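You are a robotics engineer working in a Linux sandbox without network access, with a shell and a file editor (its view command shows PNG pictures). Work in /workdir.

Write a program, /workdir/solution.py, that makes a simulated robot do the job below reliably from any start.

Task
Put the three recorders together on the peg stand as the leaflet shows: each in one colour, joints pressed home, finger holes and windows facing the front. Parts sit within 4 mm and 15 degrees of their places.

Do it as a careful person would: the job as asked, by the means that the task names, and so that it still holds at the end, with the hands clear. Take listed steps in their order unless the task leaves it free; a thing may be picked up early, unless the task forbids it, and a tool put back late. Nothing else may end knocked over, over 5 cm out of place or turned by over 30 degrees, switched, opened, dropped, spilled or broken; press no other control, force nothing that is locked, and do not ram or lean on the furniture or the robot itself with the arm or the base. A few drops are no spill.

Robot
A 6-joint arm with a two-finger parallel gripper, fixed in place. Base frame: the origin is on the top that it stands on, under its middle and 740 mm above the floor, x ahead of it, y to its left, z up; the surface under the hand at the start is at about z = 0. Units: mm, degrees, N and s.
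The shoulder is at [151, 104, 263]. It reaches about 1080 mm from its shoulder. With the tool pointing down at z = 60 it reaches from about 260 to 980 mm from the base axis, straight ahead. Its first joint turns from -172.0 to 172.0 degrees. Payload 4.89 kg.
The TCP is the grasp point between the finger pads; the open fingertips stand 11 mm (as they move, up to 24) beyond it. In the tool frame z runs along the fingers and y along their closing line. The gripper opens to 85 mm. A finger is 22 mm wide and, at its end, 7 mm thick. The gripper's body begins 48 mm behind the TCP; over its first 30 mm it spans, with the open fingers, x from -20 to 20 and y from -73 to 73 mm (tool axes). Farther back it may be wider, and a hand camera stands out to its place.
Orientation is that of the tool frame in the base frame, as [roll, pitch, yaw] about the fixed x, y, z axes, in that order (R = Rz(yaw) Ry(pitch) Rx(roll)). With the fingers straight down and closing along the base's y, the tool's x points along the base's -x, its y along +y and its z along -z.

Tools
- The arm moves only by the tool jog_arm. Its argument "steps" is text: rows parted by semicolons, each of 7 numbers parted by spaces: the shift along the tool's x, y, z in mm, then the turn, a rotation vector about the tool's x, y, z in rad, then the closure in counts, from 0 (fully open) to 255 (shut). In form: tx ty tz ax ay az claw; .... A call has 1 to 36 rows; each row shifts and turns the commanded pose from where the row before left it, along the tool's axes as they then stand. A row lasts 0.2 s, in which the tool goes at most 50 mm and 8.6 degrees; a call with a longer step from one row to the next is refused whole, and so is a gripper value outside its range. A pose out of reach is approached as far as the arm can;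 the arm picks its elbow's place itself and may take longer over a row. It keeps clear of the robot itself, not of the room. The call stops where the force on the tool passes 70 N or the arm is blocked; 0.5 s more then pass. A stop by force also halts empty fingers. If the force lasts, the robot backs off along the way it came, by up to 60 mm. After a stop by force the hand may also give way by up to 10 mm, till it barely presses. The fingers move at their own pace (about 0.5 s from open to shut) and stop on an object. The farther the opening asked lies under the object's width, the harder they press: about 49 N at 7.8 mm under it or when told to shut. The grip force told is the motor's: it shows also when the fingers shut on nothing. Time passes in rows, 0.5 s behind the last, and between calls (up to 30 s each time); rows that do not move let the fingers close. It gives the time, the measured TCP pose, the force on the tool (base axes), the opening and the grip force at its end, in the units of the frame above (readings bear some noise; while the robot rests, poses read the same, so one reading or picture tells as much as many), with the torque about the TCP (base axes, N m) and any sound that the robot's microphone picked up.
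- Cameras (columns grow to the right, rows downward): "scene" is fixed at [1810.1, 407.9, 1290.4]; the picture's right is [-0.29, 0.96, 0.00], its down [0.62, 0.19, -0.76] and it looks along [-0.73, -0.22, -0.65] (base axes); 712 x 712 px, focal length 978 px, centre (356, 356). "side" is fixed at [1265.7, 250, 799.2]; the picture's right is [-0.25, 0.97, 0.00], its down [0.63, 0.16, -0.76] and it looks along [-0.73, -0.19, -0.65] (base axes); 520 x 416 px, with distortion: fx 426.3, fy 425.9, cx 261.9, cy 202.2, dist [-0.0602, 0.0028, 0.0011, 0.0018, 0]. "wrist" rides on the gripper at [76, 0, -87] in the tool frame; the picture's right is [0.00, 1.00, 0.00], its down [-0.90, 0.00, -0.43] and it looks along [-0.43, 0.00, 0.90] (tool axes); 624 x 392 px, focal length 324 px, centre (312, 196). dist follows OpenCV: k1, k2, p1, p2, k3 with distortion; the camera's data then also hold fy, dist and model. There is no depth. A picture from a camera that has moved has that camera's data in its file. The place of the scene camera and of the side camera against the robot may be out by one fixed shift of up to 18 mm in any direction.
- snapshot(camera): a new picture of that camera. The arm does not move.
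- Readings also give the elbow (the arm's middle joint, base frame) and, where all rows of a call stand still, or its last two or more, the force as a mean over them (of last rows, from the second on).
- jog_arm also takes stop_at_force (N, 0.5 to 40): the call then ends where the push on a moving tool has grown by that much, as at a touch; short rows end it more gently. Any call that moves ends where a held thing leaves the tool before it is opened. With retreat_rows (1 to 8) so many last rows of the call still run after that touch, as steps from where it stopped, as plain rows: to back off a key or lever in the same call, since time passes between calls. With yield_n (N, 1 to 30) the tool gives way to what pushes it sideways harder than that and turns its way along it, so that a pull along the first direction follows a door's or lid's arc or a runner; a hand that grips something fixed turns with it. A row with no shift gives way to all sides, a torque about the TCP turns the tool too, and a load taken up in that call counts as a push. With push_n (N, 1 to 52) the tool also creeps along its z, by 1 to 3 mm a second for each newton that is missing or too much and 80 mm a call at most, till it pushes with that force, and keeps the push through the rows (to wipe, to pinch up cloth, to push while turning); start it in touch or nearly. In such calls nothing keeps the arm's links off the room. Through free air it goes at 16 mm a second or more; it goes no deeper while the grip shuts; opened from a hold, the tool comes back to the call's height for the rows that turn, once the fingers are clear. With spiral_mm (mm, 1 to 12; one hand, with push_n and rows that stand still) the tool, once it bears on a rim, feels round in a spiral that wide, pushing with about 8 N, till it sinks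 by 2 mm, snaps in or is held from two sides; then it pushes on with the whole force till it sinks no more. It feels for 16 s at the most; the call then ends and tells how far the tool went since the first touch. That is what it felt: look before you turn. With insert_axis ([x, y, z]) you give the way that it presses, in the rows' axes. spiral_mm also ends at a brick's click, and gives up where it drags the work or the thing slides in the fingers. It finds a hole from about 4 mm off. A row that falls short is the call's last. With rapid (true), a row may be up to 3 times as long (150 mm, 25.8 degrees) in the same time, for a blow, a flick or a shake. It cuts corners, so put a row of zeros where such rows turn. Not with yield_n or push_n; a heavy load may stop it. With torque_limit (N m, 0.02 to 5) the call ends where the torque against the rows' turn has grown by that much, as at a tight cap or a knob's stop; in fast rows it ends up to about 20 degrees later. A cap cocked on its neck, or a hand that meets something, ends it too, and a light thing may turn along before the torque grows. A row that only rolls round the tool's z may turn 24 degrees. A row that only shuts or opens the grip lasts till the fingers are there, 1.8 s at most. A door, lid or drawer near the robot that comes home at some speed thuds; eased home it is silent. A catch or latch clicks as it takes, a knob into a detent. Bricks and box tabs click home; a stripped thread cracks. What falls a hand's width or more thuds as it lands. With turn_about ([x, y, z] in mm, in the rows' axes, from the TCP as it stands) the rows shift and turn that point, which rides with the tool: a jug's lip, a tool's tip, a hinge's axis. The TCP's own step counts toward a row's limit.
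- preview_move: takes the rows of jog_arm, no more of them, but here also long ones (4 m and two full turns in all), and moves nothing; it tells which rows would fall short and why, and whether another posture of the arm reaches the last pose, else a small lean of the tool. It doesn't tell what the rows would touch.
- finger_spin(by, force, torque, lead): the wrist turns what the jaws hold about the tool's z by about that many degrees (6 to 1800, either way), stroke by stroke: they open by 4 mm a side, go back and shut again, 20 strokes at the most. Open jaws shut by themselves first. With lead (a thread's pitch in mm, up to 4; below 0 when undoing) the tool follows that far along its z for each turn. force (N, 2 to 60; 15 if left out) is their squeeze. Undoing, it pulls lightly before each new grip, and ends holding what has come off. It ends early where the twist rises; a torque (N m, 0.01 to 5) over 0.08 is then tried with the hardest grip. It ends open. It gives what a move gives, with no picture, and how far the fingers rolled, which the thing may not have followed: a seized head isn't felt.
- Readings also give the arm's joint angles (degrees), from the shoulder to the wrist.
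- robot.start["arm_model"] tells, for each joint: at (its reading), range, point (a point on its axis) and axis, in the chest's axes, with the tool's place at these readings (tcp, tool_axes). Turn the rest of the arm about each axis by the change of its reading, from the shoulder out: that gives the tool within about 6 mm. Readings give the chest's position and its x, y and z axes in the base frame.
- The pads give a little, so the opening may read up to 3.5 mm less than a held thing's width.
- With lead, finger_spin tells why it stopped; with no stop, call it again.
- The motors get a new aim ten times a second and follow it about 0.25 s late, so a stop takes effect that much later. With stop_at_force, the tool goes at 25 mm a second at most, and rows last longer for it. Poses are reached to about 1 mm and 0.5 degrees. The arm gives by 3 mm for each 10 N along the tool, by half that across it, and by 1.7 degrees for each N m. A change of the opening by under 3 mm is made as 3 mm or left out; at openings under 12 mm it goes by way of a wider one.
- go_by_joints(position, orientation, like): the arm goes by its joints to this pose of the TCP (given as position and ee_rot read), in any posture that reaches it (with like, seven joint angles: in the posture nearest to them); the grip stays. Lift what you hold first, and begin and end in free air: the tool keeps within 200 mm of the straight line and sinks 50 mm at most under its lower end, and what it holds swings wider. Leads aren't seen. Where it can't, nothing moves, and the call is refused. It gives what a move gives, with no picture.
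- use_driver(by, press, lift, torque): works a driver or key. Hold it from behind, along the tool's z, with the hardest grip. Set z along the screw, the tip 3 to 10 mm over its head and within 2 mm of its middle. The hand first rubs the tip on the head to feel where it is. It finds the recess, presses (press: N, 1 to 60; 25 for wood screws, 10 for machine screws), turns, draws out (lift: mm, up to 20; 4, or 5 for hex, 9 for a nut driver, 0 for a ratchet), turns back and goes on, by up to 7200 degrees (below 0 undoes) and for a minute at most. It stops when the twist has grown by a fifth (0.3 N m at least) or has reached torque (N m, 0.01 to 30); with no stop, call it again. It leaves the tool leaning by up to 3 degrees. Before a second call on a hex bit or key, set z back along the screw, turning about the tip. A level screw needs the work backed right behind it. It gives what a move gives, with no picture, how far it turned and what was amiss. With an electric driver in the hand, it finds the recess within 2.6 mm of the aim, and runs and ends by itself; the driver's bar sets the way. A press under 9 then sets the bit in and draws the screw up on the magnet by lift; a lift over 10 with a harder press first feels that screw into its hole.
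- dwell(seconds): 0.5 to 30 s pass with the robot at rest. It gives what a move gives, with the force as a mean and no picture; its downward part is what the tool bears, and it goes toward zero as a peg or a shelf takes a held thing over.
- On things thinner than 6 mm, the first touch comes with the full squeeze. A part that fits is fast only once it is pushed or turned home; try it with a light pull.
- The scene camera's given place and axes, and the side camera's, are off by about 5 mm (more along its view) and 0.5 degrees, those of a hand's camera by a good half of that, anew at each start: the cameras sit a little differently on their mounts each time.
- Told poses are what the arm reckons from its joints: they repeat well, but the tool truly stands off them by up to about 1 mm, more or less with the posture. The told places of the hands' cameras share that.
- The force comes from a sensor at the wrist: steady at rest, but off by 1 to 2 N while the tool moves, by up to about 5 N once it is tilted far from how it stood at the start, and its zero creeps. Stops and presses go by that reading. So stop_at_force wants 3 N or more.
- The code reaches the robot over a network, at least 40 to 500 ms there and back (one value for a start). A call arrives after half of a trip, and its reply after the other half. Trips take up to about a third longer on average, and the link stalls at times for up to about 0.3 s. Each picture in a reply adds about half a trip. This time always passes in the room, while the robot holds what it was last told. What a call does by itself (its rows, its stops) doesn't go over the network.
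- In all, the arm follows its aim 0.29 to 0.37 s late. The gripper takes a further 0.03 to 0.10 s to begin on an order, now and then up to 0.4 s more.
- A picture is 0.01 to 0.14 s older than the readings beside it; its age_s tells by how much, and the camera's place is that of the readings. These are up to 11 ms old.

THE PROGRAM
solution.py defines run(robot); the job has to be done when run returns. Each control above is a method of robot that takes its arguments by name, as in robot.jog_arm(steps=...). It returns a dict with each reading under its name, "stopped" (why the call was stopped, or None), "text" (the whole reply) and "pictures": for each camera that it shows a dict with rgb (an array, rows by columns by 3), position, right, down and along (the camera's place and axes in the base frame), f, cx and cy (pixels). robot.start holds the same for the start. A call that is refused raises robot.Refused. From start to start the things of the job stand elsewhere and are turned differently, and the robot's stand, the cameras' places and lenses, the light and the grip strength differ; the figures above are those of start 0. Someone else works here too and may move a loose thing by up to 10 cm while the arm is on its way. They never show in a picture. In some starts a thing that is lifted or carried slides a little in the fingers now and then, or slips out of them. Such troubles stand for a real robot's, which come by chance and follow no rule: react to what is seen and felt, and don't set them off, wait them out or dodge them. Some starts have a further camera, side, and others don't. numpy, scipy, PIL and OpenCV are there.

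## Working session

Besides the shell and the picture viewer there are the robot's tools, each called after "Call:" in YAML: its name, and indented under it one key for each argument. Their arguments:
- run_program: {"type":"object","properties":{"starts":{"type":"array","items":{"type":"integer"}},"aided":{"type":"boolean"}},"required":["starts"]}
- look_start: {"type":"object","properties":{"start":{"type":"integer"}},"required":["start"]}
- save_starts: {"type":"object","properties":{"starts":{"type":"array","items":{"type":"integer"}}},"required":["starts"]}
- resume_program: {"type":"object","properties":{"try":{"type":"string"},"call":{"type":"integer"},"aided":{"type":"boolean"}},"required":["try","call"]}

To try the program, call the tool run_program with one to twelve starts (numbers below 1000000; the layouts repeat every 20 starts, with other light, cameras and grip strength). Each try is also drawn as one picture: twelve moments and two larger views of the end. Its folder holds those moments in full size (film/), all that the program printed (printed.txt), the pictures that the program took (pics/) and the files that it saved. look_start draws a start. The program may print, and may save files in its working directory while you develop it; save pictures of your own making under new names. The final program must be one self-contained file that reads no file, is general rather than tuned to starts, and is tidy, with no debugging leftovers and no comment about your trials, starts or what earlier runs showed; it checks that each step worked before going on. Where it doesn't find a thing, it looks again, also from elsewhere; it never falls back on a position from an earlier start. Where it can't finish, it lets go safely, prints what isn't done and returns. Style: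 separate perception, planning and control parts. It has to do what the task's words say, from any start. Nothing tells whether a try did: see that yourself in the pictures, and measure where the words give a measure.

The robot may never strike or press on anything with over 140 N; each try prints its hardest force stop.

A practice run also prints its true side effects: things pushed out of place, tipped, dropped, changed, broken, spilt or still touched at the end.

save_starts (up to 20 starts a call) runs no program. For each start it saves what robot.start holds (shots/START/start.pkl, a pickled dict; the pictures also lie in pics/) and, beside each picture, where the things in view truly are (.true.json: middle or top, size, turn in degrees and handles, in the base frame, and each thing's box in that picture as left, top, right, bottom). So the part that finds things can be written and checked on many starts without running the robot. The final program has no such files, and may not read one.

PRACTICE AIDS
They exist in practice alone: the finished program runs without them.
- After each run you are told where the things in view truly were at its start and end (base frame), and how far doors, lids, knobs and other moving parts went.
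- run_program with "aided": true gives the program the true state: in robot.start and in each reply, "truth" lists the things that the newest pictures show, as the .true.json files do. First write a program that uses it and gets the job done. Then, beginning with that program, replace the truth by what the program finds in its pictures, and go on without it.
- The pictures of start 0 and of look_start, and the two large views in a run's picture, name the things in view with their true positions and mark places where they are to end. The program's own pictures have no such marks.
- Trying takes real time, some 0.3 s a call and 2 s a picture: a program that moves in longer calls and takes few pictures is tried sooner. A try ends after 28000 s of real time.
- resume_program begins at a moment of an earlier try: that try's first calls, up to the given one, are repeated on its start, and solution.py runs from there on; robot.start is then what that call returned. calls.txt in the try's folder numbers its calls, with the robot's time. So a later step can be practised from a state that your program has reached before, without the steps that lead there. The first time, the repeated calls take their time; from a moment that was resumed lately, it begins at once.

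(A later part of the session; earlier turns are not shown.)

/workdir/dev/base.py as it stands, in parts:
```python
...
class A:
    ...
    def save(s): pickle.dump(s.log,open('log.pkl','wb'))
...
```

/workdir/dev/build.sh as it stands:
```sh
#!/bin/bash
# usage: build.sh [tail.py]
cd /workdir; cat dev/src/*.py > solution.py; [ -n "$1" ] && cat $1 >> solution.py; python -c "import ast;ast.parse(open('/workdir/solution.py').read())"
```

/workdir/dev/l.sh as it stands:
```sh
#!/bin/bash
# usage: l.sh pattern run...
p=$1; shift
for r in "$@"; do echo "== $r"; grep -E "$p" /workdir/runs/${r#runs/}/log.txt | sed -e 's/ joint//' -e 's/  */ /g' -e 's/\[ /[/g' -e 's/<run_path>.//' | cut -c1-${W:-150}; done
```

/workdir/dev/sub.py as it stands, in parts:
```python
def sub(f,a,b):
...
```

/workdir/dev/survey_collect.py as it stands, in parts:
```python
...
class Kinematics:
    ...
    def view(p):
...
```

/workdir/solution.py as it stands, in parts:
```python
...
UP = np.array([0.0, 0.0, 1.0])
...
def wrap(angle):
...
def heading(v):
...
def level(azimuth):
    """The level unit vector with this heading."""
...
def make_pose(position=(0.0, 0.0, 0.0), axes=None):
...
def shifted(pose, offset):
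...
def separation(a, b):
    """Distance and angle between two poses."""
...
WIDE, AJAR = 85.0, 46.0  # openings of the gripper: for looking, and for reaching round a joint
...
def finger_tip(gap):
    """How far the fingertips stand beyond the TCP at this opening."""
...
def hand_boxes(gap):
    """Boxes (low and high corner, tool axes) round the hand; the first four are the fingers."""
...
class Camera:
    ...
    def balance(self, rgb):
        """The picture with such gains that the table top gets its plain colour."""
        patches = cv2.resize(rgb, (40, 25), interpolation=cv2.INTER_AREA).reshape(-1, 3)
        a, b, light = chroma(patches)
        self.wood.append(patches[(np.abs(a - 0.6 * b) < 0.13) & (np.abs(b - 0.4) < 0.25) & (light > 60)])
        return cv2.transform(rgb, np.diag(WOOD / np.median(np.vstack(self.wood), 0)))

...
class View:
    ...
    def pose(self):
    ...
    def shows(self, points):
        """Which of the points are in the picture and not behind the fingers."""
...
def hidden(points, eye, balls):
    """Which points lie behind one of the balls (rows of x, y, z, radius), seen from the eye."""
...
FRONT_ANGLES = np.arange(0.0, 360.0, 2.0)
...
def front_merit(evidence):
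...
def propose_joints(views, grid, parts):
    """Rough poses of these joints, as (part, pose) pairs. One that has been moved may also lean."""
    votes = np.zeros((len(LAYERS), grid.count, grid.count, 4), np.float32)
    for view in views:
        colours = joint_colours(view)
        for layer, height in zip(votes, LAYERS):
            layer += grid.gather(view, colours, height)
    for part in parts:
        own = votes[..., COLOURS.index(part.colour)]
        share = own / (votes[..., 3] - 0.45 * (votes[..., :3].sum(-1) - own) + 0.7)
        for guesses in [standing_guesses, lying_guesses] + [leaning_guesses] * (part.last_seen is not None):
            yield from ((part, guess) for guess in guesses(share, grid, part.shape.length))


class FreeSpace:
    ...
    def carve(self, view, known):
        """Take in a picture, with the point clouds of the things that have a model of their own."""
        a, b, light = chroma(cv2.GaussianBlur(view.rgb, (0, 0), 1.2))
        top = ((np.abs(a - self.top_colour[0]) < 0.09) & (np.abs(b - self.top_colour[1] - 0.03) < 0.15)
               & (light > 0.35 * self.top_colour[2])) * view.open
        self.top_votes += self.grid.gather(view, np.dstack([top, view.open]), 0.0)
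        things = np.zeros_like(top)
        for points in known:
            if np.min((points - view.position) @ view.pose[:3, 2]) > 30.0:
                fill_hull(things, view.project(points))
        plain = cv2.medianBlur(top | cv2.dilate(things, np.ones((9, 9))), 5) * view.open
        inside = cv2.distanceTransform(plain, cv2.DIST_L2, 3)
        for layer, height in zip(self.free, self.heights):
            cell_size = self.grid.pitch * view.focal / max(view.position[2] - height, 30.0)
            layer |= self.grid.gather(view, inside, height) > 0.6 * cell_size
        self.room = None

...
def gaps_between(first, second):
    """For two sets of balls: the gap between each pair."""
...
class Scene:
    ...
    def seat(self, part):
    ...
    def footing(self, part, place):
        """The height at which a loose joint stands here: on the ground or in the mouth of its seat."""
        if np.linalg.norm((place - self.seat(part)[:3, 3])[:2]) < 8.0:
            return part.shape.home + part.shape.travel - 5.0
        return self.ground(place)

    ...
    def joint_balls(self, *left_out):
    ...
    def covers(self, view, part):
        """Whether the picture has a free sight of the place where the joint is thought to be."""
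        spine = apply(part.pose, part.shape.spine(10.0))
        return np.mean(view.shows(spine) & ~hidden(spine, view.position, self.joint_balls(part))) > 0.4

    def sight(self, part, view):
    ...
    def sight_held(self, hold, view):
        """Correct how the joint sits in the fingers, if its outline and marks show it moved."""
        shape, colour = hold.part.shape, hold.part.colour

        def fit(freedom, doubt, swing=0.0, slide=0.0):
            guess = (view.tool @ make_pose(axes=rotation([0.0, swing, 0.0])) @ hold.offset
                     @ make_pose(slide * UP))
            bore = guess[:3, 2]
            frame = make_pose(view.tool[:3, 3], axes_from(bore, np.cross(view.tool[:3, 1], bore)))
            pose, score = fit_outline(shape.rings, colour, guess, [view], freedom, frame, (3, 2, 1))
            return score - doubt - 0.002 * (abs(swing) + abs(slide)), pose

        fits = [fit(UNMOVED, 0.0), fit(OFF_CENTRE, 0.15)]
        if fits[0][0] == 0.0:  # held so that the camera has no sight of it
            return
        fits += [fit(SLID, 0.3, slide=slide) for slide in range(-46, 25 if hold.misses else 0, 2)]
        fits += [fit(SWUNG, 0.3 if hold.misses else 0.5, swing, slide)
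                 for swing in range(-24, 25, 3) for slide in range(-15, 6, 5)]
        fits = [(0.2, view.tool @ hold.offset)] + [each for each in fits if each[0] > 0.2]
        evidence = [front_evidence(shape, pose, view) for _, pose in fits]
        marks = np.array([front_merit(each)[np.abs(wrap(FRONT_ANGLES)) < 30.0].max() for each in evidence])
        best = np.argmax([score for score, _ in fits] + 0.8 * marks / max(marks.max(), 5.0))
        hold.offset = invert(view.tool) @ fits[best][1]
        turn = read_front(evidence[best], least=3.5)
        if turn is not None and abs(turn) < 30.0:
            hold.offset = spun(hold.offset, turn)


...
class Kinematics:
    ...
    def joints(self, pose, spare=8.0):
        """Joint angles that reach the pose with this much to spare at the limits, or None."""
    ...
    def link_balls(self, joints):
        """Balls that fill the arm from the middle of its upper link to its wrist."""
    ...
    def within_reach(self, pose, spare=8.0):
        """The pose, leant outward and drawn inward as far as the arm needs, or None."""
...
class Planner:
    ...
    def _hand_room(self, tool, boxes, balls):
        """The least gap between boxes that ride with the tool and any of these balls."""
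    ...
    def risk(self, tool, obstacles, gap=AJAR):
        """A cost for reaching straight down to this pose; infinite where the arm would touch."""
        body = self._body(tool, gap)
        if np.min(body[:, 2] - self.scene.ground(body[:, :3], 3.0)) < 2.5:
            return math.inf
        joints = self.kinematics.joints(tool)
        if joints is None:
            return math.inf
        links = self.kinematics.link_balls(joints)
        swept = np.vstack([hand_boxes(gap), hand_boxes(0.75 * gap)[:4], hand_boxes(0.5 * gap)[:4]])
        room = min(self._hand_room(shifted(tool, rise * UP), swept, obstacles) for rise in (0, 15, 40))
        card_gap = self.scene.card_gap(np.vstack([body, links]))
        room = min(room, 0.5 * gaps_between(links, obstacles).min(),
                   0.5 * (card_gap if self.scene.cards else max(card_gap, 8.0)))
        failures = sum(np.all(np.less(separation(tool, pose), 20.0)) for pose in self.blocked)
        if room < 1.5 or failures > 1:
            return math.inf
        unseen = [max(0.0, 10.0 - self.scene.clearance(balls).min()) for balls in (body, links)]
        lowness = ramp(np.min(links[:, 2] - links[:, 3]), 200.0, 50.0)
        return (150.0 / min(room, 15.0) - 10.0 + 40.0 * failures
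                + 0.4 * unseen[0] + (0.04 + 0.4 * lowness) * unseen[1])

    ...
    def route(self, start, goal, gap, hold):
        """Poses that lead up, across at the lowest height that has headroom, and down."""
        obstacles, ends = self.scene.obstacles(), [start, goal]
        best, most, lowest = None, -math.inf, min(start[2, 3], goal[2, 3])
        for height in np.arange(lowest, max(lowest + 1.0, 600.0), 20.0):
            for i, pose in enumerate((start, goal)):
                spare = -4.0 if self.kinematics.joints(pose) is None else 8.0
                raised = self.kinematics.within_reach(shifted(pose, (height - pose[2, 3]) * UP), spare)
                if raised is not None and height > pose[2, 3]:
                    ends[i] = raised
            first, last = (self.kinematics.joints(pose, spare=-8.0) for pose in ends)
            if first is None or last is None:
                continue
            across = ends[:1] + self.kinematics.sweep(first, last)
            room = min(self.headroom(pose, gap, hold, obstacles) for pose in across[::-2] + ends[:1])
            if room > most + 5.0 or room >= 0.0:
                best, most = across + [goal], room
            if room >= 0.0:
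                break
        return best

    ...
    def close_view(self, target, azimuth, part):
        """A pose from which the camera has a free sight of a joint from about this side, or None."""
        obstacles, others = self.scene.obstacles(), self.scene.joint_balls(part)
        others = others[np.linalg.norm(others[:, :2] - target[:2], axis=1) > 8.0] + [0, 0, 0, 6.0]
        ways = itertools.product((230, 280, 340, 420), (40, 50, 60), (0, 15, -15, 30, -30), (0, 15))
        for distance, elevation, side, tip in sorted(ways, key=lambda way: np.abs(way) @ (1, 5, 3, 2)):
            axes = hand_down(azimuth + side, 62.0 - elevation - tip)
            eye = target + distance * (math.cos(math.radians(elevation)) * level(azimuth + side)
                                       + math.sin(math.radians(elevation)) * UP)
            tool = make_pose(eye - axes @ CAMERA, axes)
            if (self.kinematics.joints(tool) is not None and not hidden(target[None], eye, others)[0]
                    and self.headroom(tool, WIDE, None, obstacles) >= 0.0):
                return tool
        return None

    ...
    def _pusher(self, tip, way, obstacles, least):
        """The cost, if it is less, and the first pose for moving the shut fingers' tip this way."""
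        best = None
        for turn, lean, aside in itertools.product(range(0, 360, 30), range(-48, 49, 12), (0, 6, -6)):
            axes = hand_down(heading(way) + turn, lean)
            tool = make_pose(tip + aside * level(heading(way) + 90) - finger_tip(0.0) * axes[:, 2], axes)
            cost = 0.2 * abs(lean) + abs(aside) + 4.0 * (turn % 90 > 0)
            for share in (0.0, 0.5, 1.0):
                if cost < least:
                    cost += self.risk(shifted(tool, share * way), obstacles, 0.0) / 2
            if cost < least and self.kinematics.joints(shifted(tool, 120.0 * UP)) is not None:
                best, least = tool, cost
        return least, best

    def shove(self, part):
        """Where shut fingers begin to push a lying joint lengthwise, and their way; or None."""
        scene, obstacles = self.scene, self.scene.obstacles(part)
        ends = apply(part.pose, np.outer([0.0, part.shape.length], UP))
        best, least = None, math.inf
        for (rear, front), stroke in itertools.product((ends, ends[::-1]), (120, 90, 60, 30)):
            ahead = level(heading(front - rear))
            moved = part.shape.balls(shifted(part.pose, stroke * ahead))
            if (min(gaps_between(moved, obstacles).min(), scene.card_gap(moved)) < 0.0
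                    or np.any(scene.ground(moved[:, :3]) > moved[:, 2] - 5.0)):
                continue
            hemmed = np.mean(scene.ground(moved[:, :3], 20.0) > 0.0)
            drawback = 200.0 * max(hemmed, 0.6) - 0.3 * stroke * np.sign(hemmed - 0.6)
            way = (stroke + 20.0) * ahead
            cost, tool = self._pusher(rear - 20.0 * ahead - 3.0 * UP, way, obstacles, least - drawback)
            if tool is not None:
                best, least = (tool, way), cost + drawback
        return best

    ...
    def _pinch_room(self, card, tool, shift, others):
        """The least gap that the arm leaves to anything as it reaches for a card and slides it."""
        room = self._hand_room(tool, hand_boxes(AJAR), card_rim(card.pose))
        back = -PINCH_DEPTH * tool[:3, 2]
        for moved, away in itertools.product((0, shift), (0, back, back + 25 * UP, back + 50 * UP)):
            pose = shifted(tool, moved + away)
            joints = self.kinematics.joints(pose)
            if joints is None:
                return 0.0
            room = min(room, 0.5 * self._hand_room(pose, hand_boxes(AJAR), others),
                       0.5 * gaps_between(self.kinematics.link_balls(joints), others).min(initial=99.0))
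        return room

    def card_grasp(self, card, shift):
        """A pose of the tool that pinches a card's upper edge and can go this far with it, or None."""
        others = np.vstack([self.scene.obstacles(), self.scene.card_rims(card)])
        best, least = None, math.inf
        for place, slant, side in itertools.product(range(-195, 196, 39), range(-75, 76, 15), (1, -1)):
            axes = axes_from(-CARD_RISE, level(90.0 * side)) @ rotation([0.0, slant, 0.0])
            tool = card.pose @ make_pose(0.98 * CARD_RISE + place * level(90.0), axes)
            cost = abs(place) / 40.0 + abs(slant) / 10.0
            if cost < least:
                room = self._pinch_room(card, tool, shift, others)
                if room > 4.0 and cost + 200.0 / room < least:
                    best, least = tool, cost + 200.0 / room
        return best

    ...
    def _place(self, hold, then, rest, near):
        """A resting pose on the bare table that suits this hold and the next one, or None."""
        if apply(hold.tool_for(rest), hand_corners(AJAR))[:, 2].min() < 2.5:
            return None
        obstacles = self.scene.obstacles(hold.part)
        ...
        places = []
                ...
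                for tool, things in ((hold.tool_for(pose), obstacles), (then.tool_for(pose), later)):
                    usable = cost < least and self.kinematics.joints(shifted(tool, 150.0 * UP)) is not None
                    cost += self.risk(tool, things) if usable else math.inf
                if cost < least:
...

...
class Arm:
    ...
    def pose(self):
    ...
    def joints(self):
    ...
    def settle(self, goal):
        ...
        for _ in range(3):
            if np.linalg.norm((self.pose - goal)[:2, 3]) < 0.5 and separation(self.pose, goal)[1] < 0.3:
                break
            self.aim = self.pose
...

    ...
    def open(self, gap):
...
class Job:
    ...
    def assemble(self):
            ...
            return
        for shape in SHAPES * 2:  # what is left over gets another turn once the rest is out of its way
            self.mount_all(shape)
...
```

```bash
cd /workdir; cat dev/sub.py; cat > dev/e.py <<'E'
from sub import sub
sub('30','''        self.wood.append(patches[(np.abs(a - 0.6 * b) < 0.13) & (np.abs(b - 0.4) < 0.25) & (light > 60)])
''','''        wooden = (np.abs(a - 0.6 * b) < 0.13) & (np.abs(b - 0.4) < 0.25) & (light > 60)
        self.wood.append(patches[wooden])
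''')
sub('36','''        for guesses in [standing_guesses, lying_guesses] + [leaning_guesses] * (part.last_seen is not None):
''','''        moved = part.last_seen is not None
        for guesses in [standing_guesses, lying_guesses] + [leaning_guesses] * moved:
''')
sub('36','''        top = ((np.abs(a - self.top_colour[0]) < 0.09) & (np.abs(b - self.top_colour[1] - 0.03) < 0.15)
''','''        top = ((np.abs(a - self.top_colour[0]) < 0.09)
               & (np.abs(b - self.top_colour[1] - 0.03) < 0.15)
''')
sub('38','''"""The height at which a loose joint stands here: on the ground or in the mouth of its seat."""''','''"""The height at which a loose joint stands here: on the ground or in its seat's mouth."""''')
sub('38','''        return np.mean(view.shows(spine) & ~hidden(spine, view.position, self.joint_balls(part))) > 0.4
''','''        behind = hidden(spine, view.position, self.joint_balls(part))
        return np.mean(view.shows(spine) & ~behind) > 0.4
''')
sub('38','''        marks = np.array([front_merit(each)[np.abs(wrap(FRONT_ANGLES)) < 30.0].max() for each in evidence])
''','''        frontal = np.abs(wrap(FRONT_ANGLES)) < 30.0
        marks = np.array([front_merit(each)[frontal].max() for each in evidence])
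''')
sub('44','''        room = min(self._hand_room(shifted(tool, rise * UP), swept, obstacles) for rise in (0, 15, 40))
''','''        room = min(self._hand_room(shifted(tool, rise * UP), swept, obstacles)
                   for rise in (0, 15, 40))
''')
sub('44','''                raised = self.kinematics.within_reach(shifted(pose, (height - pose[2, 3]) * UP), spare)
''','''                rise = height - pose[2, 3]
                raised = self.kinematics.within_reach(shifted(pose, rise * UP), spare)
''')
sub('44','''        for distance, elevation, side, tip in sorted(ways, key=lambda way: np.abs(way) @ (1, 5, 3, 2)):
''','''        ways = sorted(ways, key=lambda way: np.abs(way) @ (1, 5, 3, 2))
        for distance, elevation, side, tip in ways:
''')
sub('44','''            tool = make_pose(tip + aside * level(heading(way) + 90) - finger_tip(0.0) * axes[:, 2], axes)
''','''            touch = tip + aside * level(heading(way) + 90)
            tool = make_pose(touch - finger_tip(0.0) * axes[:, 2], axes)
''')
sub('44','''            way = (stroke + 20.0) * ahead
            cost, tool = self._pusher(rear - 20.0 * ahead - 3.0 * UP, way, obstacles, least - drawback)
''','''            tip, way = rear - 20.0 * ahead - 3.0 * UP, (stroke + 20.0) * ahead
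            cost, tool = self._pusher(tip, way, obstacles, least - drawback)
''')
sub('44','''            room = min(room, 0.5 * self._hand_room(pose, hand_boxes(AJAR), others),
                       0.5 * gaps_between(self.kinematics.link_balls(joints), others).min(initial=99.0))
''','''            links = self.kinematics.link_balls(joints)
            room = min(room, 0.5 * self._hand_room(pose, hand_boxes(AJAR), others),
                       0.5 * gaps_between(links, others).min(initial=99.0))
''')
sub('44','''"""A pose of the tool that pinches a card's upper edge and can go this far with it, or None."""''','''"""A tool pose that pinches a card's upper edge and can go this far with it, or None."""''')
sub('44','''        for place, slant, side in itertools.product(range(-195, 196, 39), range(-75, 76, 15), (1, -1)):
''','''        ways = itertools.product(range(-195, 196, 39), range(-75, 76, 15), (1, -1))
        for place, slant, side in ways:
''')
sub('44','''                    usable = cost < least and self.kinematics.joints(shifted(tool, 150.0 * UP)) is not None
''','''                    over = shifted(tool, 150.0 * UP)
                    usable = cost < least and self.kinematics.joints(over) is not None
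''')
sub('50','''            if np.linalg.norm((self.pose - goal)[:2, 3]) < 0.5 and separation(self.pose, goal)[1] < 0.3:
''','''            aside = np.linalg.norm((self.pose - goal)[:2, 3])
            if aside < 0.5 and separation(self.pose, goal)[1] < 0.3:
''')
sub('60','''  # what is left over gets another turn once the rest is out of its way''','''  # what is left over gets a second turn after the rest''')
E
cd dev && python e.py; cd ..; dev/build.sh; awk 'length>102{print FNR": "length": "$0}' solution.py; diff -r dev/src dev/src_030 | grep -c '^[<>]'; python -c "
import runpy; m=runpy.run_path('solution.py'); print('ok', callable(m['run']))"; md5sum solution.py; cp solution.py dev/final_032.py
```

```text
def sub(f,a,b):
    import glob
    f=glob.glob(f'/workdir/dev/src/{f}*')[0] if f[0].isdigit() else f
    s=open(f).read(); assert s.count(a)==1,(f,a,s.count(a)); open(f,'w').write(s.replace(a,b))
51
ok True
6e783830a71a2329fe51687f1bd4e927  solution.py
```

Call:
run_program:
  starts: [1000,1001,1002,1003,1004,1005,1006,1007,1008,1009,1010,1011]

```text
start 1000: the program ran to its end; ended at 806 s after 365 calls; force stops 0; side effects: none; picture: runs/032_start1000/film.png
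truly, at the start (base frame, mm): recorder peg stand middle [459.0, 165.0, 49.0], turned 33.0 degrees; recorder foot joint middle [606.0, 361.0, 43.0], turned -16.0 degrees; recorder foot joint middle [406.0, -116.0, 43.0], turned 91.0 degrees; recorder foot joint middle [465.0, -80.0, 43.0], turned -4.0 degrees; recorder middle joint middle [384.0, -216.0, 96.0], turned 61.0 degrees; recorder head joint middle [504.0, -143.0, 76.0], turned 81.0 degrees; recorder middle joint middle [754.0, 419.0, 96.0], turned 94.0 degrees; recorder head joint middle [663.0, 313.0, 76.0], turned 74.0 degrees; recorder middle joint middle [444.0, -179.0, 96.0], turned -24.0 degrees; recorder head joint middle [652.0, 414.0, 76.0], turned 9.0 degrees; drying board middle [425.0, -148.0, 21.0], turned 31.0 degrees
truly, at the end (base frame, mm): recorder peg stand middle [459.0, 165.0, 49.0], turned 33.0 degrees; recorder foot joint middle [375.0, 119.0, 54.0], turned 32.0 degrees; recorder foot joint middle [455.0, 171.0, 54.0], turned 33.0 degrees; recorder foot joint middle [534.0, 224.0, 54.0], turned 34.0 degrees; recorder middle joint middle [375.0, 119.0, 154.0], turned 32.0 degrees; recorder head joint middle [376.0, 119.0, 284.0], turned 31.0 degrees; recorder middle joint middle [455.0, 171.0, 154.0], turned 31.0 degrees; recorder head joint middle [455.0, 171.0, 284.0], turned 31.0 degrees; recorder middle joint middle [534.0, 224.0, 154.0], turned 32.0 degrees; recorder head joint middle [534.0, 224.0, 284.0], turned 31.0 degrees

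start 1001: the program ran to its end; ended at 1018 s after 413 calls; force stops 0; side effects: none; picture: runs/032_start1001/film.png
truly, at the start (base frame, mm): recorder peg stand middle [412.0, -408.0, 49.0], turned 47.0 degrees; recorder foot joint middle [477.0, -186.0, 43.0], turned 41.0 degrees; recorder foot joint middle [344.0, -737.0, 43.0], turned 148.0 degrees; recorder foot joint middle [347.0, -667.0, 43.0], turned 53.0 degrees; recorder middle joint middle [416.0, -809.0, 96.0], turned 118.0 degrees; recorder head joint middle [421.0, -669.0, 76.0], turned 138.0 degrees; recorder middle joint middle [510.0, -31.0, 96.0], turned 151.0 degrees; recorder head joint middle [549.0, -147.0, 26.0], turned -109.0 degrees; recorder middle joint middle [418.0, -739.0, 96.0], turned 33.0 degrees; recorder head joint middle [458.0, -119.0, 76.0], turned 66.0 degrees; drying board middle [493.0, -109.0, 21.0], turned 106.0 degrees; pin cap middle [485.0, 40.0, 7.0], turned 90.0 degrees; pin cap middle [450.0, 40.0, 7.0], turned 90.0 degrees; pin cap middle [415.0, 40.0, 7.0], turned 90.0 degrees; resonator tube middle [490.0, 108.0, 26.0], turned 90.0 degrees
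truly, at the end (base frame, mm): recorder peg stand middle [412.0, -408.0, 49.0], turned 47.0 degrees; recorder foot joint middle [341.0, -471.0, 54.0], turned 47.0 degrees; recorder foot joint middle [406.0, -402.0, 54.0], turned 46.0 degrees; recorder foot joint middle [471.0, -333.0, 54.0], turned 48.0 degrees; recorder middle joint middle [341.0, -471.0, 154.0], turned 46.0 degrees; recorder head joint middle [341.0, -471.0, 284.0], turned 46.0 degrees; recorder middle joint middle [406.0, -402.0, 154.0], turned 47.0 degrees; recorder head joint middle [406.0, -402.0, 284.0], turned 46.0 degrees; recorder middle joint middle [471.0, -333.0, 154.0], turned 46.0 degrees; recorder head joint middle [471.0, -333.0, 284.0], turned 46.0 degrees

start 1002: the program ran to its end; ended at 1487 s after 675 calls; force stops 0; side effects: none; picture: runs/032_start1002/film.png
truly, at the start (base frame, mm): recorder peg stand middle [353.0, -353.0, 49.0], turned -85.0 degrees; recorder foot joint middle [521.0, -153.0, 43.0], turned -7.0 degrees; recorder foot joint middle [337.0, -710.0, 43.0], turned 150.0 degrees; recorder foot joint middle [337.0, -640.0, 43.0], turned 55.0 degrees; recorder middle joint middle [410.0, -780.0, 96.0], turned 120.0 degrees; recorder head joint middle [411.0, -640.0, 76.0], turned 140.0 degrees; recorder middle joint middle [658.0, -73.0, 96.0], turned 103.0 degrees; recorder head joint middle [552.0, -168.0, 26.0], turned 167.0 degrees; recorder middle joint middle [411.0, -710.0, 96.0], turned 35.0 degrees; recorder head joint middle [456.0, 9.0, 16.0], turned 128.0 degrees; leaflet middle [136.0, -365.0, 133.0], turned 89.0 degrees; drying board middle [590.0, -113.0, 21.0], turned 58.0 degrees
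truly, at the end (base frame, mm): recorder peg stand middle [353.0, -353.0, 49.0], turned -85.0 degrees; recorder foot joint middle [352.0, -257.0, 54.0], turned -81.0 degrees; recorder foot joint middle [361.0, -352.0, 54.0], turned -90.0 degrees; recorder foot joint middle [369.0, -447.0, 54.0], turned -84.0 degrees; recorder middle joint middle [352.0, -258.0, 154.0], turned -89.0 degrees; recorder head joint middle [352.0, -257.0, 284.0], turned -94.0 degrees; recorder middle joint middle [361.0, -352.0, 154.0], turned -83.0 degrees; recorder head joint middle [361.0, -352.0, 285.0], turned -88.0 degrees; recorder middle joint middle [369.0, -447.0, 154.0], turned -93.0 degrees; recorder head joint middle [369.0, -447.0, 284.0], turned -90.0 degrees; leaflet middle [136.0, -365.0, 133.0], turned 89.0 degrees
red foot joint: it is no longer where it was
ivory head joint: the arm was stopped (stopped in row 10: the held thing left the tool; the commanded pose is now the measured one)
ivory head joint: the arm was stopped (stopped in row 5: the held thing left the tool; the commanded pose is now the measured one)
ivory head joint: the arm was stopped (stopped in row 6: the held thing left the tool; the commanded pose is now the measured one)

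start 1003: the program ran to its end; ended at 1027 s after 448 calls; force stops 0; side effects: none; picture: runs/032_start1003/film.png
truly, at the start (base frame, mm): recorder peg stand middle [563.0, 130.0, 49.0], turned 153.0 degrees; recorder foot joint middle [619.0, 310.0, 43.0], turned -147.0 degrees; recorder foot joint middle [336.0, -95.0, 43.0], turned 119.0 degrees; recorder foot joint middle [372.0, -35.0, 43.0], turned 24.0 degrees; recorder middle joint middle [364.0, -193.0, 96.0], turned 89.0 degrees; recorder head joint middle [435.0, -73.0, 76.0], turned 109.0 degrees; recorder middle joint middle [762.0, 370.0, 96.0], turned 88.0 degrees; recorder head joint middle [649.0, 225.0, 15.0], turned -120.0 degrees; recorder middle joint middle [400.0, -133.0, 96.0], turned 4.0 degrees; recorder head joint middle [661.0, 376.0, 76.0], turned 3.0 degrees; leaflet middle [395.0, 401.0, 133.0], turned 52.0 degrees; patch chart middle [123.0, 457.0, 170.0], turned -135.0 degrees; drying board middle [686.0, 349.0, 21.0], turned 43.0 degrees
truly, at the end (base frame, mm): recorder peg stand middle [564.0, 130.0, 49.0], turned 153.0 degrees; recorder foot joint middle [645.0, 80.0, 54.0], turned 156.0 degrees; recorder foot joint middle [560.0, 123.0, 54.0], turned 146.0 degrees; recorder foot joint middle [475.0, 166.0, 54.0], turned 164.0 degrees; recorder middle joint middle [645.0, 80.0, 154.0], turned 155.0 degrees; recorder head joint middle [645.0, 80.0, 284.0], turned 155.0 degrees; recorder middle joint middle [560.0, 123.0, 154.0], turned 156.0 degrees; recorder head joint middle [560.0, 123.0, 284.0], turned 155.0 degrees; recorder middle joint middle [475.0, 166.0, 154.0], turned 161.0 degrees; recorder head joint middle [475.0, 166.0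, 284.0], turned 155.0 degrees; leaflet middle [395.0, 401.0, 133.0], turned 52.0 degrees

start 1004: the program ran to its end; ended at 1095 s after 455 calls; force stops 0; side effects: none; picture: runs/032_start1004/film.png
truly, at the start (base frame, mm): recorder peg stand middle [537.0, -413.0, 49.0], turned 8.0 degrees; recorder foot joint middle [393.0, -283.0, 43.0], turned 32.0 degrees; recorder foot joint middle [392.0, -696.0, 43.0], turned 149.0 degrees; recorder foot joint middle [393.0, -626.0, 43.0], turned 54.0 degrees; recorder middle joint middle [464.0, -768.0, 96.0], turned 119.0 degrees; recorder head joint middle [467.0, -628.0, 76.0], turned 139.0 degrees; recorder middle joint middle [449.0, -135.0, 96.0], turned 142.0 degrees; recorder head joint middle [465.0, -257.0, 26.0], turned 15.0 degrees; recorder middle joint middle [466.0, -698.0, 96.0], turned 34.0 degrees; recorder head joint middle [385.0, -213.0, 76.0], turned 57.0 degrees; drying board middle [421.0, -209.0, 21.0], turned 97.0 degrees; leaflet middle [200.0, -498.0, 133.0], turned 90.0 degrees
truly, at the end (base frame, mm): recorder peg stand middle [537.0, -413.0, 49.0], turned 8.0 degrees; recorder foot joint middle [442.0, -418.0, 54.0], turned 10.0 degrees; recorder foot joint middle [536.0, -406.0, 54.0], turned 7.0 degrees; recorder foot joint middle [630.0, -393.0, 54.0], turned 9.0 degrees; recorder middle joint middle [442.0, -418.0, 154.0], turned 13.0 degrees; recorder head joint middle [442.0, -418.0, 284.0], turned 11.0 degrees; recorder middle joint middle [536.0, -406.0, 154.0], turned 10.0 degrees; recorder head joint middle [536.0, -406.0, 284.0], turned 10.0 degrees; recorder middle joint middle [630.0, -393.0, 154.0], turned 10.0 degrees; recorder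 head joint middle [630.0, -393.0, 284.0], turned 10.0 degrees

start 1005: the program ran to its end; ended at 927 s after 433 calls; force stops 0; side effects: none; picture: runs/032_start1005/film.png
truly, at the start (base frame, mm): recorder peg stand middle [513.0, 175.0, 49.0], turned 45.0 degrees; recorder foot joint middle [773.0, 124.0, 43.0], turned 3.0 degrees; recorder foot joint middle [443.0, -164.0, 43.0], turned -47.0 degrees; recorder foot joint middle [509.0, -117.0, 43.0], turned -13.0 degrees; recorder middle joint middle [408.0, -238.0, 96.0], turned 52.0 degrees; recorder head joint middle [537.0, -185.0, 76.0], turned 72.0 degrees; recorder middle joint middle [893.0, 227.0, 96.0], turned 113.0 degrees; recorder head joint middle [842.0, 117.0, 28.0], turned 105.0 degrees; recorder middle joint middle [473.0, -212.0, 96.0], turned -33.0 degrees; recorder head joint middle [799.0, 189.0, 76.0], turned 28.0 degrees; drying board middle [458.0, -178.0, 21.0], turned 22.0 degrees
truly, at the end (base frame, mm): recorder peg stand middle [513.0, 175.0, 49.0], turned 45.0 degrees; recorder foot joint middle [441.0, 113.0, 54.0], turned 42.0 degrees; recorder foot joint middle [508.0, 180.0, 54.0], turned 44.0 degrees; recorder foot joint middle [575.0, 248.0, 54.0], turned 46.0 degrees; recorder middle joint middle [441.0, 113.0, 154.0], turned 44.0 degrees; recorder head joint middle [441.0, 113.0, 284.0], turned 42.0 degrees; recorder middle joint middle [508.0, 181.0, 154.0], turned 41.0 degrees; recorder head joint middle [508.0, 181.0, 284.0], turned 43.0 degrees; recorder middle joint middle [575.0, 248.0, 154.0], turned 40.0 degrees; recorder head joint middle [575.0, 248.0, 284.0], turned 41.0 degrees

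start 1006: the program ran to its end; ended at 1260 s after 498 calls; force stops 0; side effects: none; picture: runs/032_start1006/film.png
truly, at the start (base frame, mm): recorder peg stand middle [538.0, 161.0, 49.0], turned 26.0 degrees; recorder foot joint middle [718.0, 302.0, 43.0], turned -179.0 degrees; recorder foot joint middle [481.0, -113.0, 43.0], turned 108.0 degrees; recorder foot joint middle [528.0, -61.0, 43.0], turned 13.0 degrees; recorder middle joint middle [488.0, -215.0, 96.0], turned 78.0 degrees; recorder head joint middle [582.0, -111.0, 76.0], turned 98.0 degrees; recorder middle joint middle [867.0, 357.0, 96.0], turned 101.0 degrees; recorder head joint middle [788.0, 242.0, 76.0], turned 81.0 degrees; recorder middle joint middle [535.0, -163.0, 96.0], turned -7.0 degrees; recorder head joint middle [766.0, 341.0, 76.0], turned 16.0 degrees; leaflet middle [313.0, 270.0, 133.0], turned 46.0 degrees
truly, at the end (base frame, mm): recorder peg stand middle [538.0, 161.0, 49.0], turned 26.0 degrees; recorder foot joint middle [450.0, 127.0, 54.0], turned 25.0 degrees; recorder foot joint middle [535.0, 169.0, 54.0], turned 25.0 degrees; recorder foot joint middle [620.0, 211.0, 54.0], turned 29.0 degrees; recorder middle joint middle [450.0, 127.0, 154.0], turned 27.0 degrees; recorder head joint middle [450.0, 127.0, 284.0], turned 23.0 degrees; recorder middle joint middle [535.0, 169.0, 154.0], turned 23.0 degrees; recorder head joint middle [535.0, 169.0, 284.0], turned 24.0 degrees; recorder middle joint middle [620.0, 211.0, 154.0], turned 24.0 degrees; recorder head joint middle [620.0, 211.0, 284.0], turned 30.0 degrees

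start 1007: the program ran to its end; ended at 1012 s after 482 calls; force stops 0; side effects: none; picture: runs/032_start1007/film.png
truly, at the start (base frame, mm): recorder peg stand middle [617.0, 78.0, 49.0], turned -39.0 degrees; recorder foot joint middle [793.0, 228.0, 43.0], turned -47.0 degrees; recorder foot joint middle [375.0, -142.0, 43.0], turned 116.0 degrees; recorder foot joint middle [414.0, -84.0, 43.0], turned 21.0 degrees; recorder middle joint middle [396.0, -242.0, 96.0], turned 86.0 degrees; recorder head joint middle [475.0, -126.0, 76.0], turned 106.0 degrees; recorder middle joint middle [949.0, 202.0, 96.0], turned 63.0 degrees; recorder head joint middle [795.0, 160.0, 25.0], turned -45.0 degrees; recorder middle joint middle [436.0, -184.0, 96.0], turned 1.0 degrees; recorder head joint middle [859.0, 250.0, 76.0], turned -22.0 degrees; leaflet middle [470.0, 319.0, 133.0], turned 48.0 degrees; patch chart middle [194.0, 386.0, 170.0], turned -135.0 degrees
truly, at the end (base frame, mm): recorder peg stand middle [617.0, 78.0, 49.0], turned -39.0 degrees; recorder foot joint middle [548.0, 144.0, 54.0], turned -36.0 degrees; recorder foot joint middle [622.0, 84.0, 54.0], turned -40.0 degrees; recorder foot joint middle [696.0, 25.0, 54.0], turned -36.0 degrees; recorder middle joint middle [548.0, 144.0, 154.0], turned -39.0 degrees; recorder head joint middle [548.0, 144.0, 284.0], turned -39.0 degrees; recorder middle joint middle [622.0, 84.0, 154.0], turned -38.0 degrees; recorder head joint middle [622.0, 84.0, 284.0], turned -40.0 degrees; recorder middle joint middle [696.0, 25.0, 154.0], turned -40.0 degrees; recorder head joint middle [696.0, 25.0, 284.0], turned -38.0 degrees

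start 1008: the program ran to its end; ended at 1140 s after 486 calls; force stops 0; side effects: none; picture: runs/032_start1008/film.png
truly, at the start (base frame, mm): recorder peg stand middle [445.0, 68.0, 49.0], turned 128.0 degrees; recorder foot joint middle [513.0, 323.0, 43.0], turned -23.0 degrees; recorder foot joint middle [370.0, -160.0, 43.0], turned 79.0 degrees; recorder foot joint middle [436.0, -138.0, 43.0], turned -16.0 degrees; recorder middle joint middle [327.0, -253.0, 96.0], turned 49.0 degrees; recorder head joint middle [463.0, -184.0, 26.0], turned -112.0 degrees; recorder middle joint middle [666.0, 362.0, 96.0], turned 87.0 degrees; recorder head joint middle [562.0, 268.0, 76.0], turned 67.0 degrees; recorder middle joint middle [394.0, -231.0, 96.0], turned -36.0 degrees; recorder head joint middle [565.0, 370.0, 76.0], turned 2.0 degrees; drying board middle [382.0, -195.0, 21.0], turned 19.0 degrees
truly, at the end (base frame, mm): recorder peg stand middle [445.0, 68.0, 49.0], turned 128.0 degrees; recorder foot joint middle [498.0, -11.0, 54.0], turned 126.0 degrees; recorder foot joint middle [439.0, 63.0, 54.0], turned 128.0 degrees; recorder foot joint middle [380.0, 138.0, 54.0], turned 129.0 degrees; recorder middle joint middle [498.0, -11.0, 154.0], turned 128.0 degrees; recorder head joint middle [498.0, -11.0, 284.0], turned 126.0 degrees; recorder middle joint middle [439.0, 63.0, 154.0], turned 127.0 degrees; recorder head joint middle [439.0, 63.0, 284.0], turned 126.0 degrees; recorder middle joint middle [380.0, 138.0, 154.0], turned 127.0 degrees; recorder head joint middle [380.0, 138.0, 284.0], turned 126.0 degrees; leaflet middle [311.0, 348.0, 133.0], turned 42.0 degrees
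red head joint: the arm was stopped (stopped in row 5: the held thing left the tool; the commanded pose is now the measured one)
red head joint: the arm was stopped (stopped in row 5: the held thing left the tool; the commanded pose is now the measured one)
red head joint: it is no longer where it was

start 1009: the program ran to its end; ended at 1100 s after 495 calls; force stops 0; side effects: none; picture: runs/032_start1009/film.png
truly, at the start (base frame, mm): recorder peg stand middle [435.0, 115.0, 49.0], turned 50.0 degrees; recorder foot joint middle [682.0, 199.0, 43.0], turned 4.0 degrees; recorder foot joint middle [455.0, -118.0, 43.0], turned 77.0 degrees; recorder foot joint middle [522.0, -98.0, 43.0], turned -18.0 degrees; recorder middle joint middle [409.0, -209.0, 96.0], turned 47.0 degrees; recorder head joint middle [564.0, -169.0, 25.0], turned 161.0 degrees; recorder middle joint middle [802.0, 303.0, 96.0], turned 114.0 degrees; recorder head joint middle [838.0, 115.0, 16.0], turned 145.0 degrees; recorder middle joint middle [476.0, -189.0, 96.0], turned -38.0 degrees; recorder head joint middle [708.0, 265.0, 76.0], turned 29.0 degrees; leaflet middle [300.0, 291.0, 133.0], turned 36.0 degrees; patch chart middle [52.0, 386.0, 170.0], turned -135.0 degrees
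truly, at the end (base frame, mm): recorder peg stand middle [435.0, 115.0, 49.0], turned 50.0 degrees; recorder foot joint middle [368.0, 47.0, 54.0], turned 48.0 degrees; recorder foot joint middle [429.0, 121.0, 54.0], turned 45.0 degrees; recorder foot joint middle [490.0, 194.0, 54.0], turned 47.0 degrees; recorder middle joint middle [368.0, 47.0, 154.0], turned 48.0 degrees; recorder head joint middle [368.0, 47.0, 284.0], turned 47.0 degrees; recorder middle joint middle [429.0, 120.0, 154.0], turned 45.0 degrees; recorder head joint middle [429.0, 121.0, 284.0], turned 46.0 degrees; recorder middle joint middle [490.0, 194.0, 154.0], turned 47.0 degrees; recorder head joint middle [490.0, 194.0, 284.0], turned 48.0 degrees

start 1010: the program ran to its end; ended at 1178 s after 505 calls; force stops 0; side effects: none; picture: runs/032_start1010/film.png
truly, at the start (base frame, mm): recorder peg stand middle [423.0, -397.0, 49.0], turned 113.0 degrees; recorder foot joint middle [431.0, -161.0, 43.0], turned 28.0 degrees; recorder foot joint middle [431.0, -742.0, 43.0], turned 151.0 degrees; recorder foot joint middle [431.0, -672.0, 43.0], turned 56.0 degrees; recorder middle joint middle [506.0, -811.0, 96.0], turned 121.0 degrees; recorder head joint middle [505.0, -671.0, 76.0], turned 141.0 degrees; recorder middle joint middle [497.0, -17.0, 96.0], turned 138.0 degrees; recorder head joint middle [589.0, -156.0, 16.0], turned 178.0 degrees; recorder middle joint middle [505.0, -741.0, 96.0], turned 36.0 degrees; recorder head joint middle [296.0, -118.0, 16.0], turned -168.0 degrees; drying board middle [464.0, -89.0, 21.0], turned 93.0 degrees; pin cap middle [445.0, 40.0, 7.0], turned 90.0 degrees; pin cap middle [480.0, 40.0, 7.0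], turned 90.0 degrees; pin cap middle [410.0, 40.0, 7.0], turned 90.0 degrees; pin cap middle [515.0, 40.0, 7.0], turned 90.0 degrees; pin cap middle [550.0, 40.0, 7.0], turned 90.0 degrees
truly, at the end (base frame, mm): recorder peg stand middle [423.0, -397.0, 49.0], turned 113.0 degrees; recorder foot joint middle [454.0, -488.0, 54.0], turned 114.0 degrees; recorder foot joint middle [416.0, -400.0, 54.0], turned 113.0 degrees; recorder foot joint middle [379.0, -314.0, 54.0], turned 113.0 degrees; recorder middle joint middle [454.0, -488.0, 154.0], turned 115.0 degrees; recorder head joint middle [454.0, -488.0, 284.0], turned 114.0 degrees; recorder middle joint middle [416.0, -400.0, 154.0], turned 114.0 degrees; recorder head joint middle [416.0, -400.0, 284.0], turned 116.0 degrees; recorder middle joint middle [379.0, -314.0, 154.0], turned 115.0 degrees; recorder head joint middle [379.0, -313.0, 284.0], turned 116.0 degrees

start 1011: the program ran to its end; ended at 1052 s after 482 calls; force stops 0; side effects: none; picture: runs/032_start1011/film.png
truly, at the start (base frame, mm): recorder peg stand middle [563.0, -51.0, 49.0], turned 176.0 degrees; recorder foot joint middle [439.0, 172.0, 43.0], turned 58.0 degrees; recorder foot joint middle [785.0, -218.0, 43.0], turned 162.0 degrees; recorder foot joint middle [770.0, -149.0, 43.0], turned 67.0 degrees; recorder middle joint middle [872.0, -270.0, 96.0], turned 132.0 degrees; recorder head joint middle [842.0, -133.0, 76.0], turned 152.0 degrees; recorder middle joint middle [424.0, 330.0, 96.0], turned 168.0 degrees; recorder head joint middle [500.0, 230.0, 26.0], turned -99.0 degrees; recorder middle joint middle [857.0, -202.0, 96.0], turned 47.0 degrees; recorder head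 joint middle [401.0, 231.0, 76.0], turned 83.0 degrees; patch chart middle [250.0, -443.0, 170.0], turned -45.0 degrees; leaflet middle [326.0, -193.0, 133.0], turned 130.0 degrees; patch bay middle [138.0, -555.0, 50.0], turned -45.0 degrees
truly, at the end (base frame, mm): recorder peg stand middle [563.0, -51.0, 49.0], turned 176.0 degrees; recorder foot joint middle [658.0, -66.0, 54.0], turned 177.0 degrees; recorder foot joint middle [563.0, -59.0, 54.0], turned 178.0 degrees; recorder foot joint middle [468.0, -51.0, 54.0], turned 174.0 degrees; recorder middle joint middle [658.0, -66.0, 154.0], turned 178.0 degrees; recorder head joint middle [658.0, -66.0, 284.0], turned 179.0 degrees; recorder middle joint middle [563.0, -59.0, 154.0], turned 178.0 degrees; recorder head joint middle [563.0, -59.0, 284.0], turned 177.0 degrees; recorder middle joint middle [468.0, -51.0, 154.0], turned 177.0 degrees; recorder head joint middle [468.0, -51.0, 284.0], turned 179.0 degrees
```

```bash
cd /workdir; md5sum solution.py; ls runs/032_start1000 runs/032_start1000/film; python - <<'E'
from PIL import Image, ImageDraw
import glob
ims=[]
for d in sorted(glob.glob('/workdir/runs/032_start*')):
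    f=sorted(glob.glob(d+'/film/*'))
    im=Image.open(d+'/film.png'); 
    c=im.crop((120,600,520,1000)).convert('RGB'); ImageDraw.Draw(c).text((4,4),d[-4:],fill='yellow'); ims.append(c)
M=Image.new('RGB',(1600,1200))
for i,c in enumerate(ims): M.paste(c,(400*(i%4),400*(i//4)))
M.save('/workdir/dev/end032.png')
E
```

```text
6e783830a71a2329fe51687f1bd4e927  solution.py
runs/032_start1000:
calls.txt
film
film.png
pics
printed.txt
solution.py

runs/032_start1000/film:
00_0s.png
01_29s.png
02_65s.png
03_105s.png
04_147s.png
05_195s.png
06_246s.png
07_308s.png
08_398s.png
09_523s.png
10_656s.png
11_806s.png
```

```bash
cd /workdir; for r in 1002 1008; do echo == $r; grep -n -B3 -A1 "left the tool" runs/032_start$r/calls.txt | cut -c1-260; done; head -5 runs/032_start1002/calls.txt | cut -c1-200
```

```text
== 1002
== 1008
1 1.4 s jog_arm
2 2.5 s jog_arm
3 7.2 s jog_arm
4 7.3 s snapshot
5 10.5 s jog_arm
```

View /workdir/dev/end032.png

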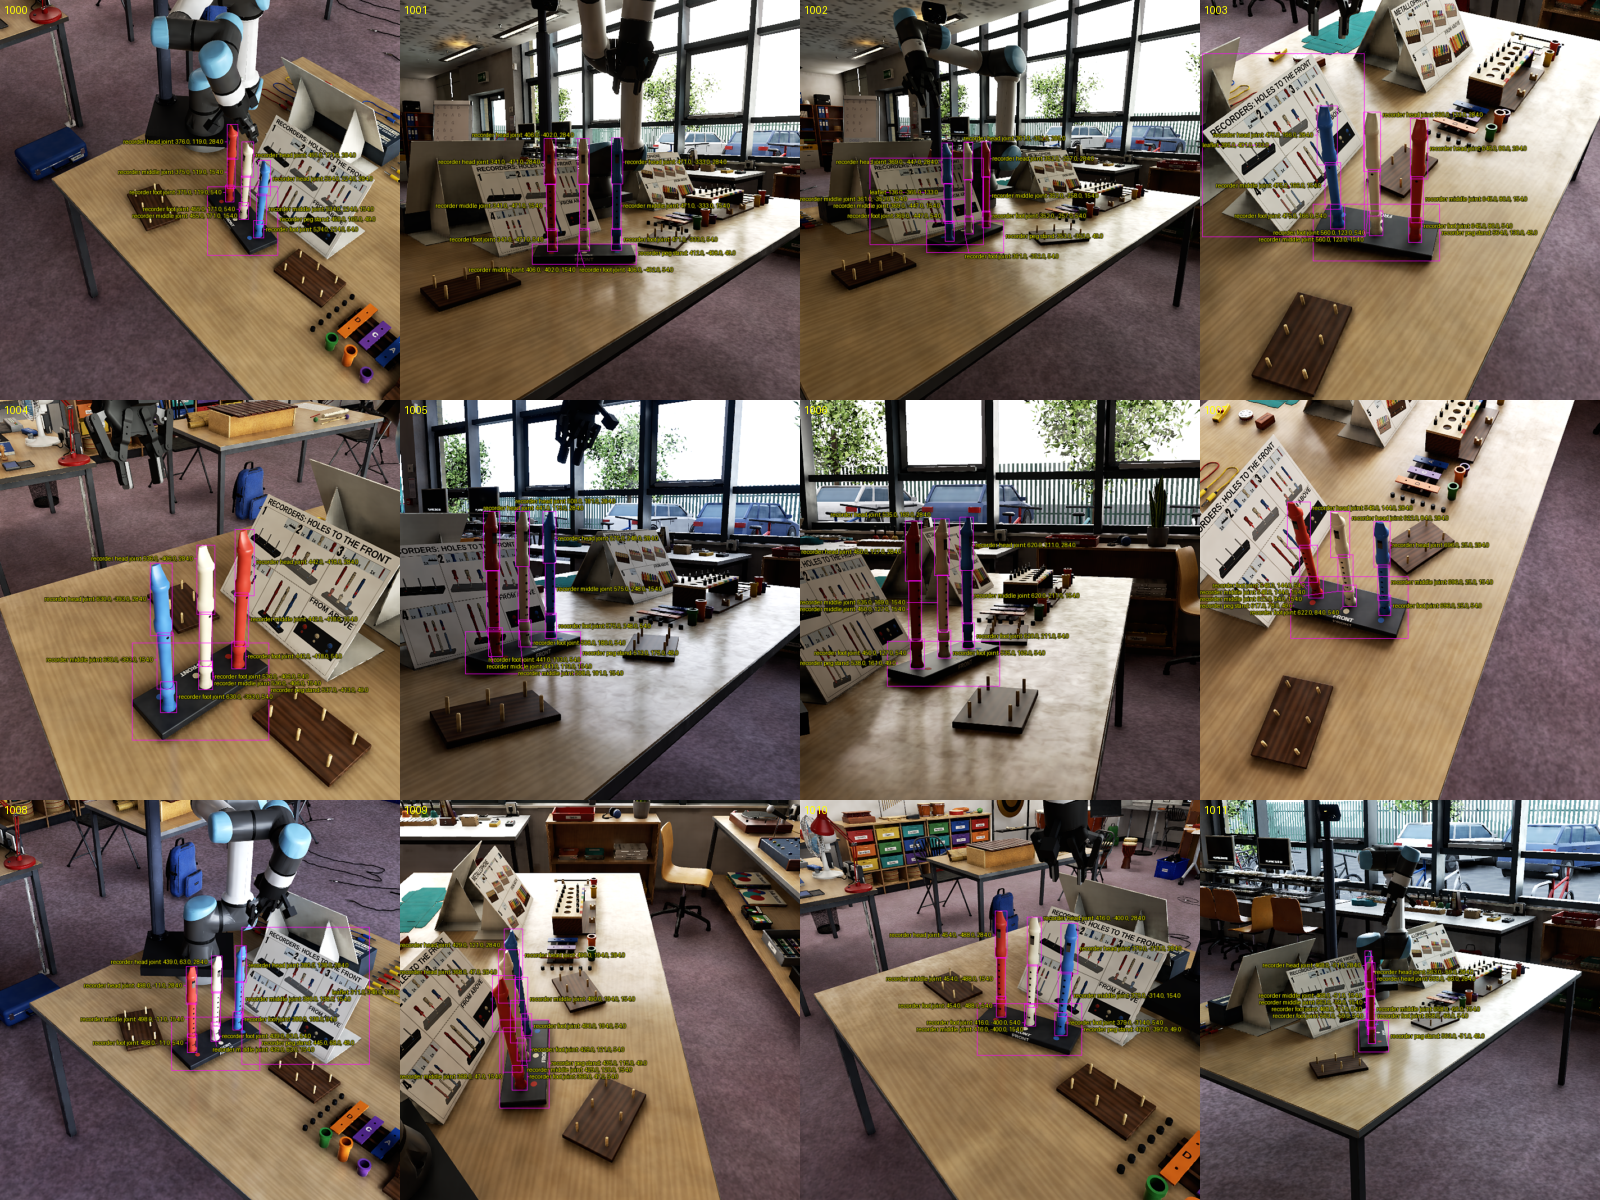

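```bash
cd /workdir; for r in $(ls runs | grep -E '^0(1[4-9]|2|3)' | awk -F'start' '{n=$2%20; if(n==2||n==8) print $0}'); do [ -f runs/$r/log.txt ] && W=130 dev/l.sh 'righting|left the tool' $r; done 2>/dev/null | cut -c1-130 | sed 's/the commanded pose is now the measured one//' | grep -v RECOVER
```

```text
== 024_start22
[309 t770] righting ivory head tcp[-15.1 3.5 104.9] az167 lean55 7.1s
[388 t960] righting blue head tcp[-11.9 1.5 90. ] az173 lean45 3.2s
== 024_start28
[329 t804] righting red head tcp[-3.4 11.5 82. ] az-74 lean-90 5.4s
== 027_start408
[131 t350] righting red foot tcp[15. 4. 26.] az15 lean90 1.7s
[169 t429] righting red foot tcp[15.5 -0.6 41.5] az-2 lean45 3.1s
[641 t1702] righting red head tcp[-5.6 10.6 50.4] az-62 lean-70 2.3s
[664 t1753] righting red head tcp[-3.2 11.6 54. ] az-74 lean-90 2.8s
[686 t1803] righting red head tcp[-9.9 16.2 71.3] az-58 lean-55 2.9s
[711 t1856] righting red head tcp[-6.6 10. 30.4] az123 lean55 2.4s
[746 t1928] righting red head tcp[-11.3 -4. 70. ] az200 lean45 0.9s
[764 t1960] EVENT stopped in row 7: the held thing left the tool;  thud [276.3, -393.6, 
[777 t1986] righting red head tcp[-12. 1. 70.] az175 lean45 0.9s
== 027_start702
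[287 t704] righting ivory head tcp[-14.9 4.1 104.9] az165 lean55 7.6s
[361 t868] righting blue head tcp[-11.9 1.5 79.1] az173 lean35 3.4s
== 030_start408
[216 t466] righting red middle tcp[18.2 5.5 18.9] az17 lean75 2.8s
[251 t538] righting red middle tcp[10.4 -11.5 91.5] az-48 lean45 2.4s
[269 t576] EVENT stopped in row 5: the held thing left the tool;  thud [710.0, 143.3, 12
[282 t601] righting red middle tcp[15.2 3.1 77.6] az12 lean70 3.4s
[438 t939] righting ivory head tcp[-11.6 -2.9 52.4] az194 lean55 3.5s
[551 t1168] righting red head tcp[-8.6 8.4 16.4] az135 lean55 2.7s
[587 t1252] righting red head tcp[-11.7 2.7 68. ] az167 lean45 1.1s
[605 t1286] EVENT stopped in row 4: the held thing left the tool;  thud [295.0, -403.7, 
[618 t1311] righting red head tcp[-12. -0.1 68. ] az180 lean45 1.4s
== 031_start462
[115 t277] righting ivory foot tcp[16.6 -9.2 32. ] az151 lean-90 2.6s
[149 t350] righting ivory foot tcp[12. 1. 40.] az5 lean45 4.4s
[313 t729] righting ivory middle tcp[15.5 -0.6 82.9] az-2 lean55 1.8s
[462 t1079] righting ivory head tcp[-15.1 3.6 106.9] az167 lean55 6.4s
[480 t1118] EVENT stopped in row 5: the held thing left the tool;  thud [564.8, -127.2, 
[493 t1143] righting ivory head tcp[-11.5 3.5 44.4] az163 lean55 4.8s
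[508 t1180] EVENT stopped in row 20: the held thing left the tool;  thud [631.3, -128.6,
[521 t1204] righting ivory head tcp[-19. -0.4 123. ] az1 lean-45 5.9s
[538 t1238] EVENT stopped in row 7: the held thing left the tool;  thud [591.5, -65.1, 2
[551 t1265] righting ivory head tcp[-16.2 10. 27. ] az148 lean45 6.5s
[623 t1424] righting blue head tcp[-11.9 1.3 76. ] az174 lean45 1.9s
```

```bash
cd /workdir; python - <<'E'
from PIL import Image, ImageDraw
import glob
M=Image.new('RGB',(1872,784))
for j,s in enumerate((1009,1011)):
    f=sorted(glob.glob(f'/workdir/runs/032_start{s}/pics/*wrist*.png'))
    for i,p in enumerate(f[-3:]):
        c=Image.open(p).convert('RGB').resize((624,392)); ImageDraw.Draw(c).text((4,4),f'{s} '+p.split('/')[-1],fill='yellow'); M.paste(c,(624*i,392*j))
M.resize((1404,588)).save('/workdir/dev/o.png')
E
```

```text
(no output)
```

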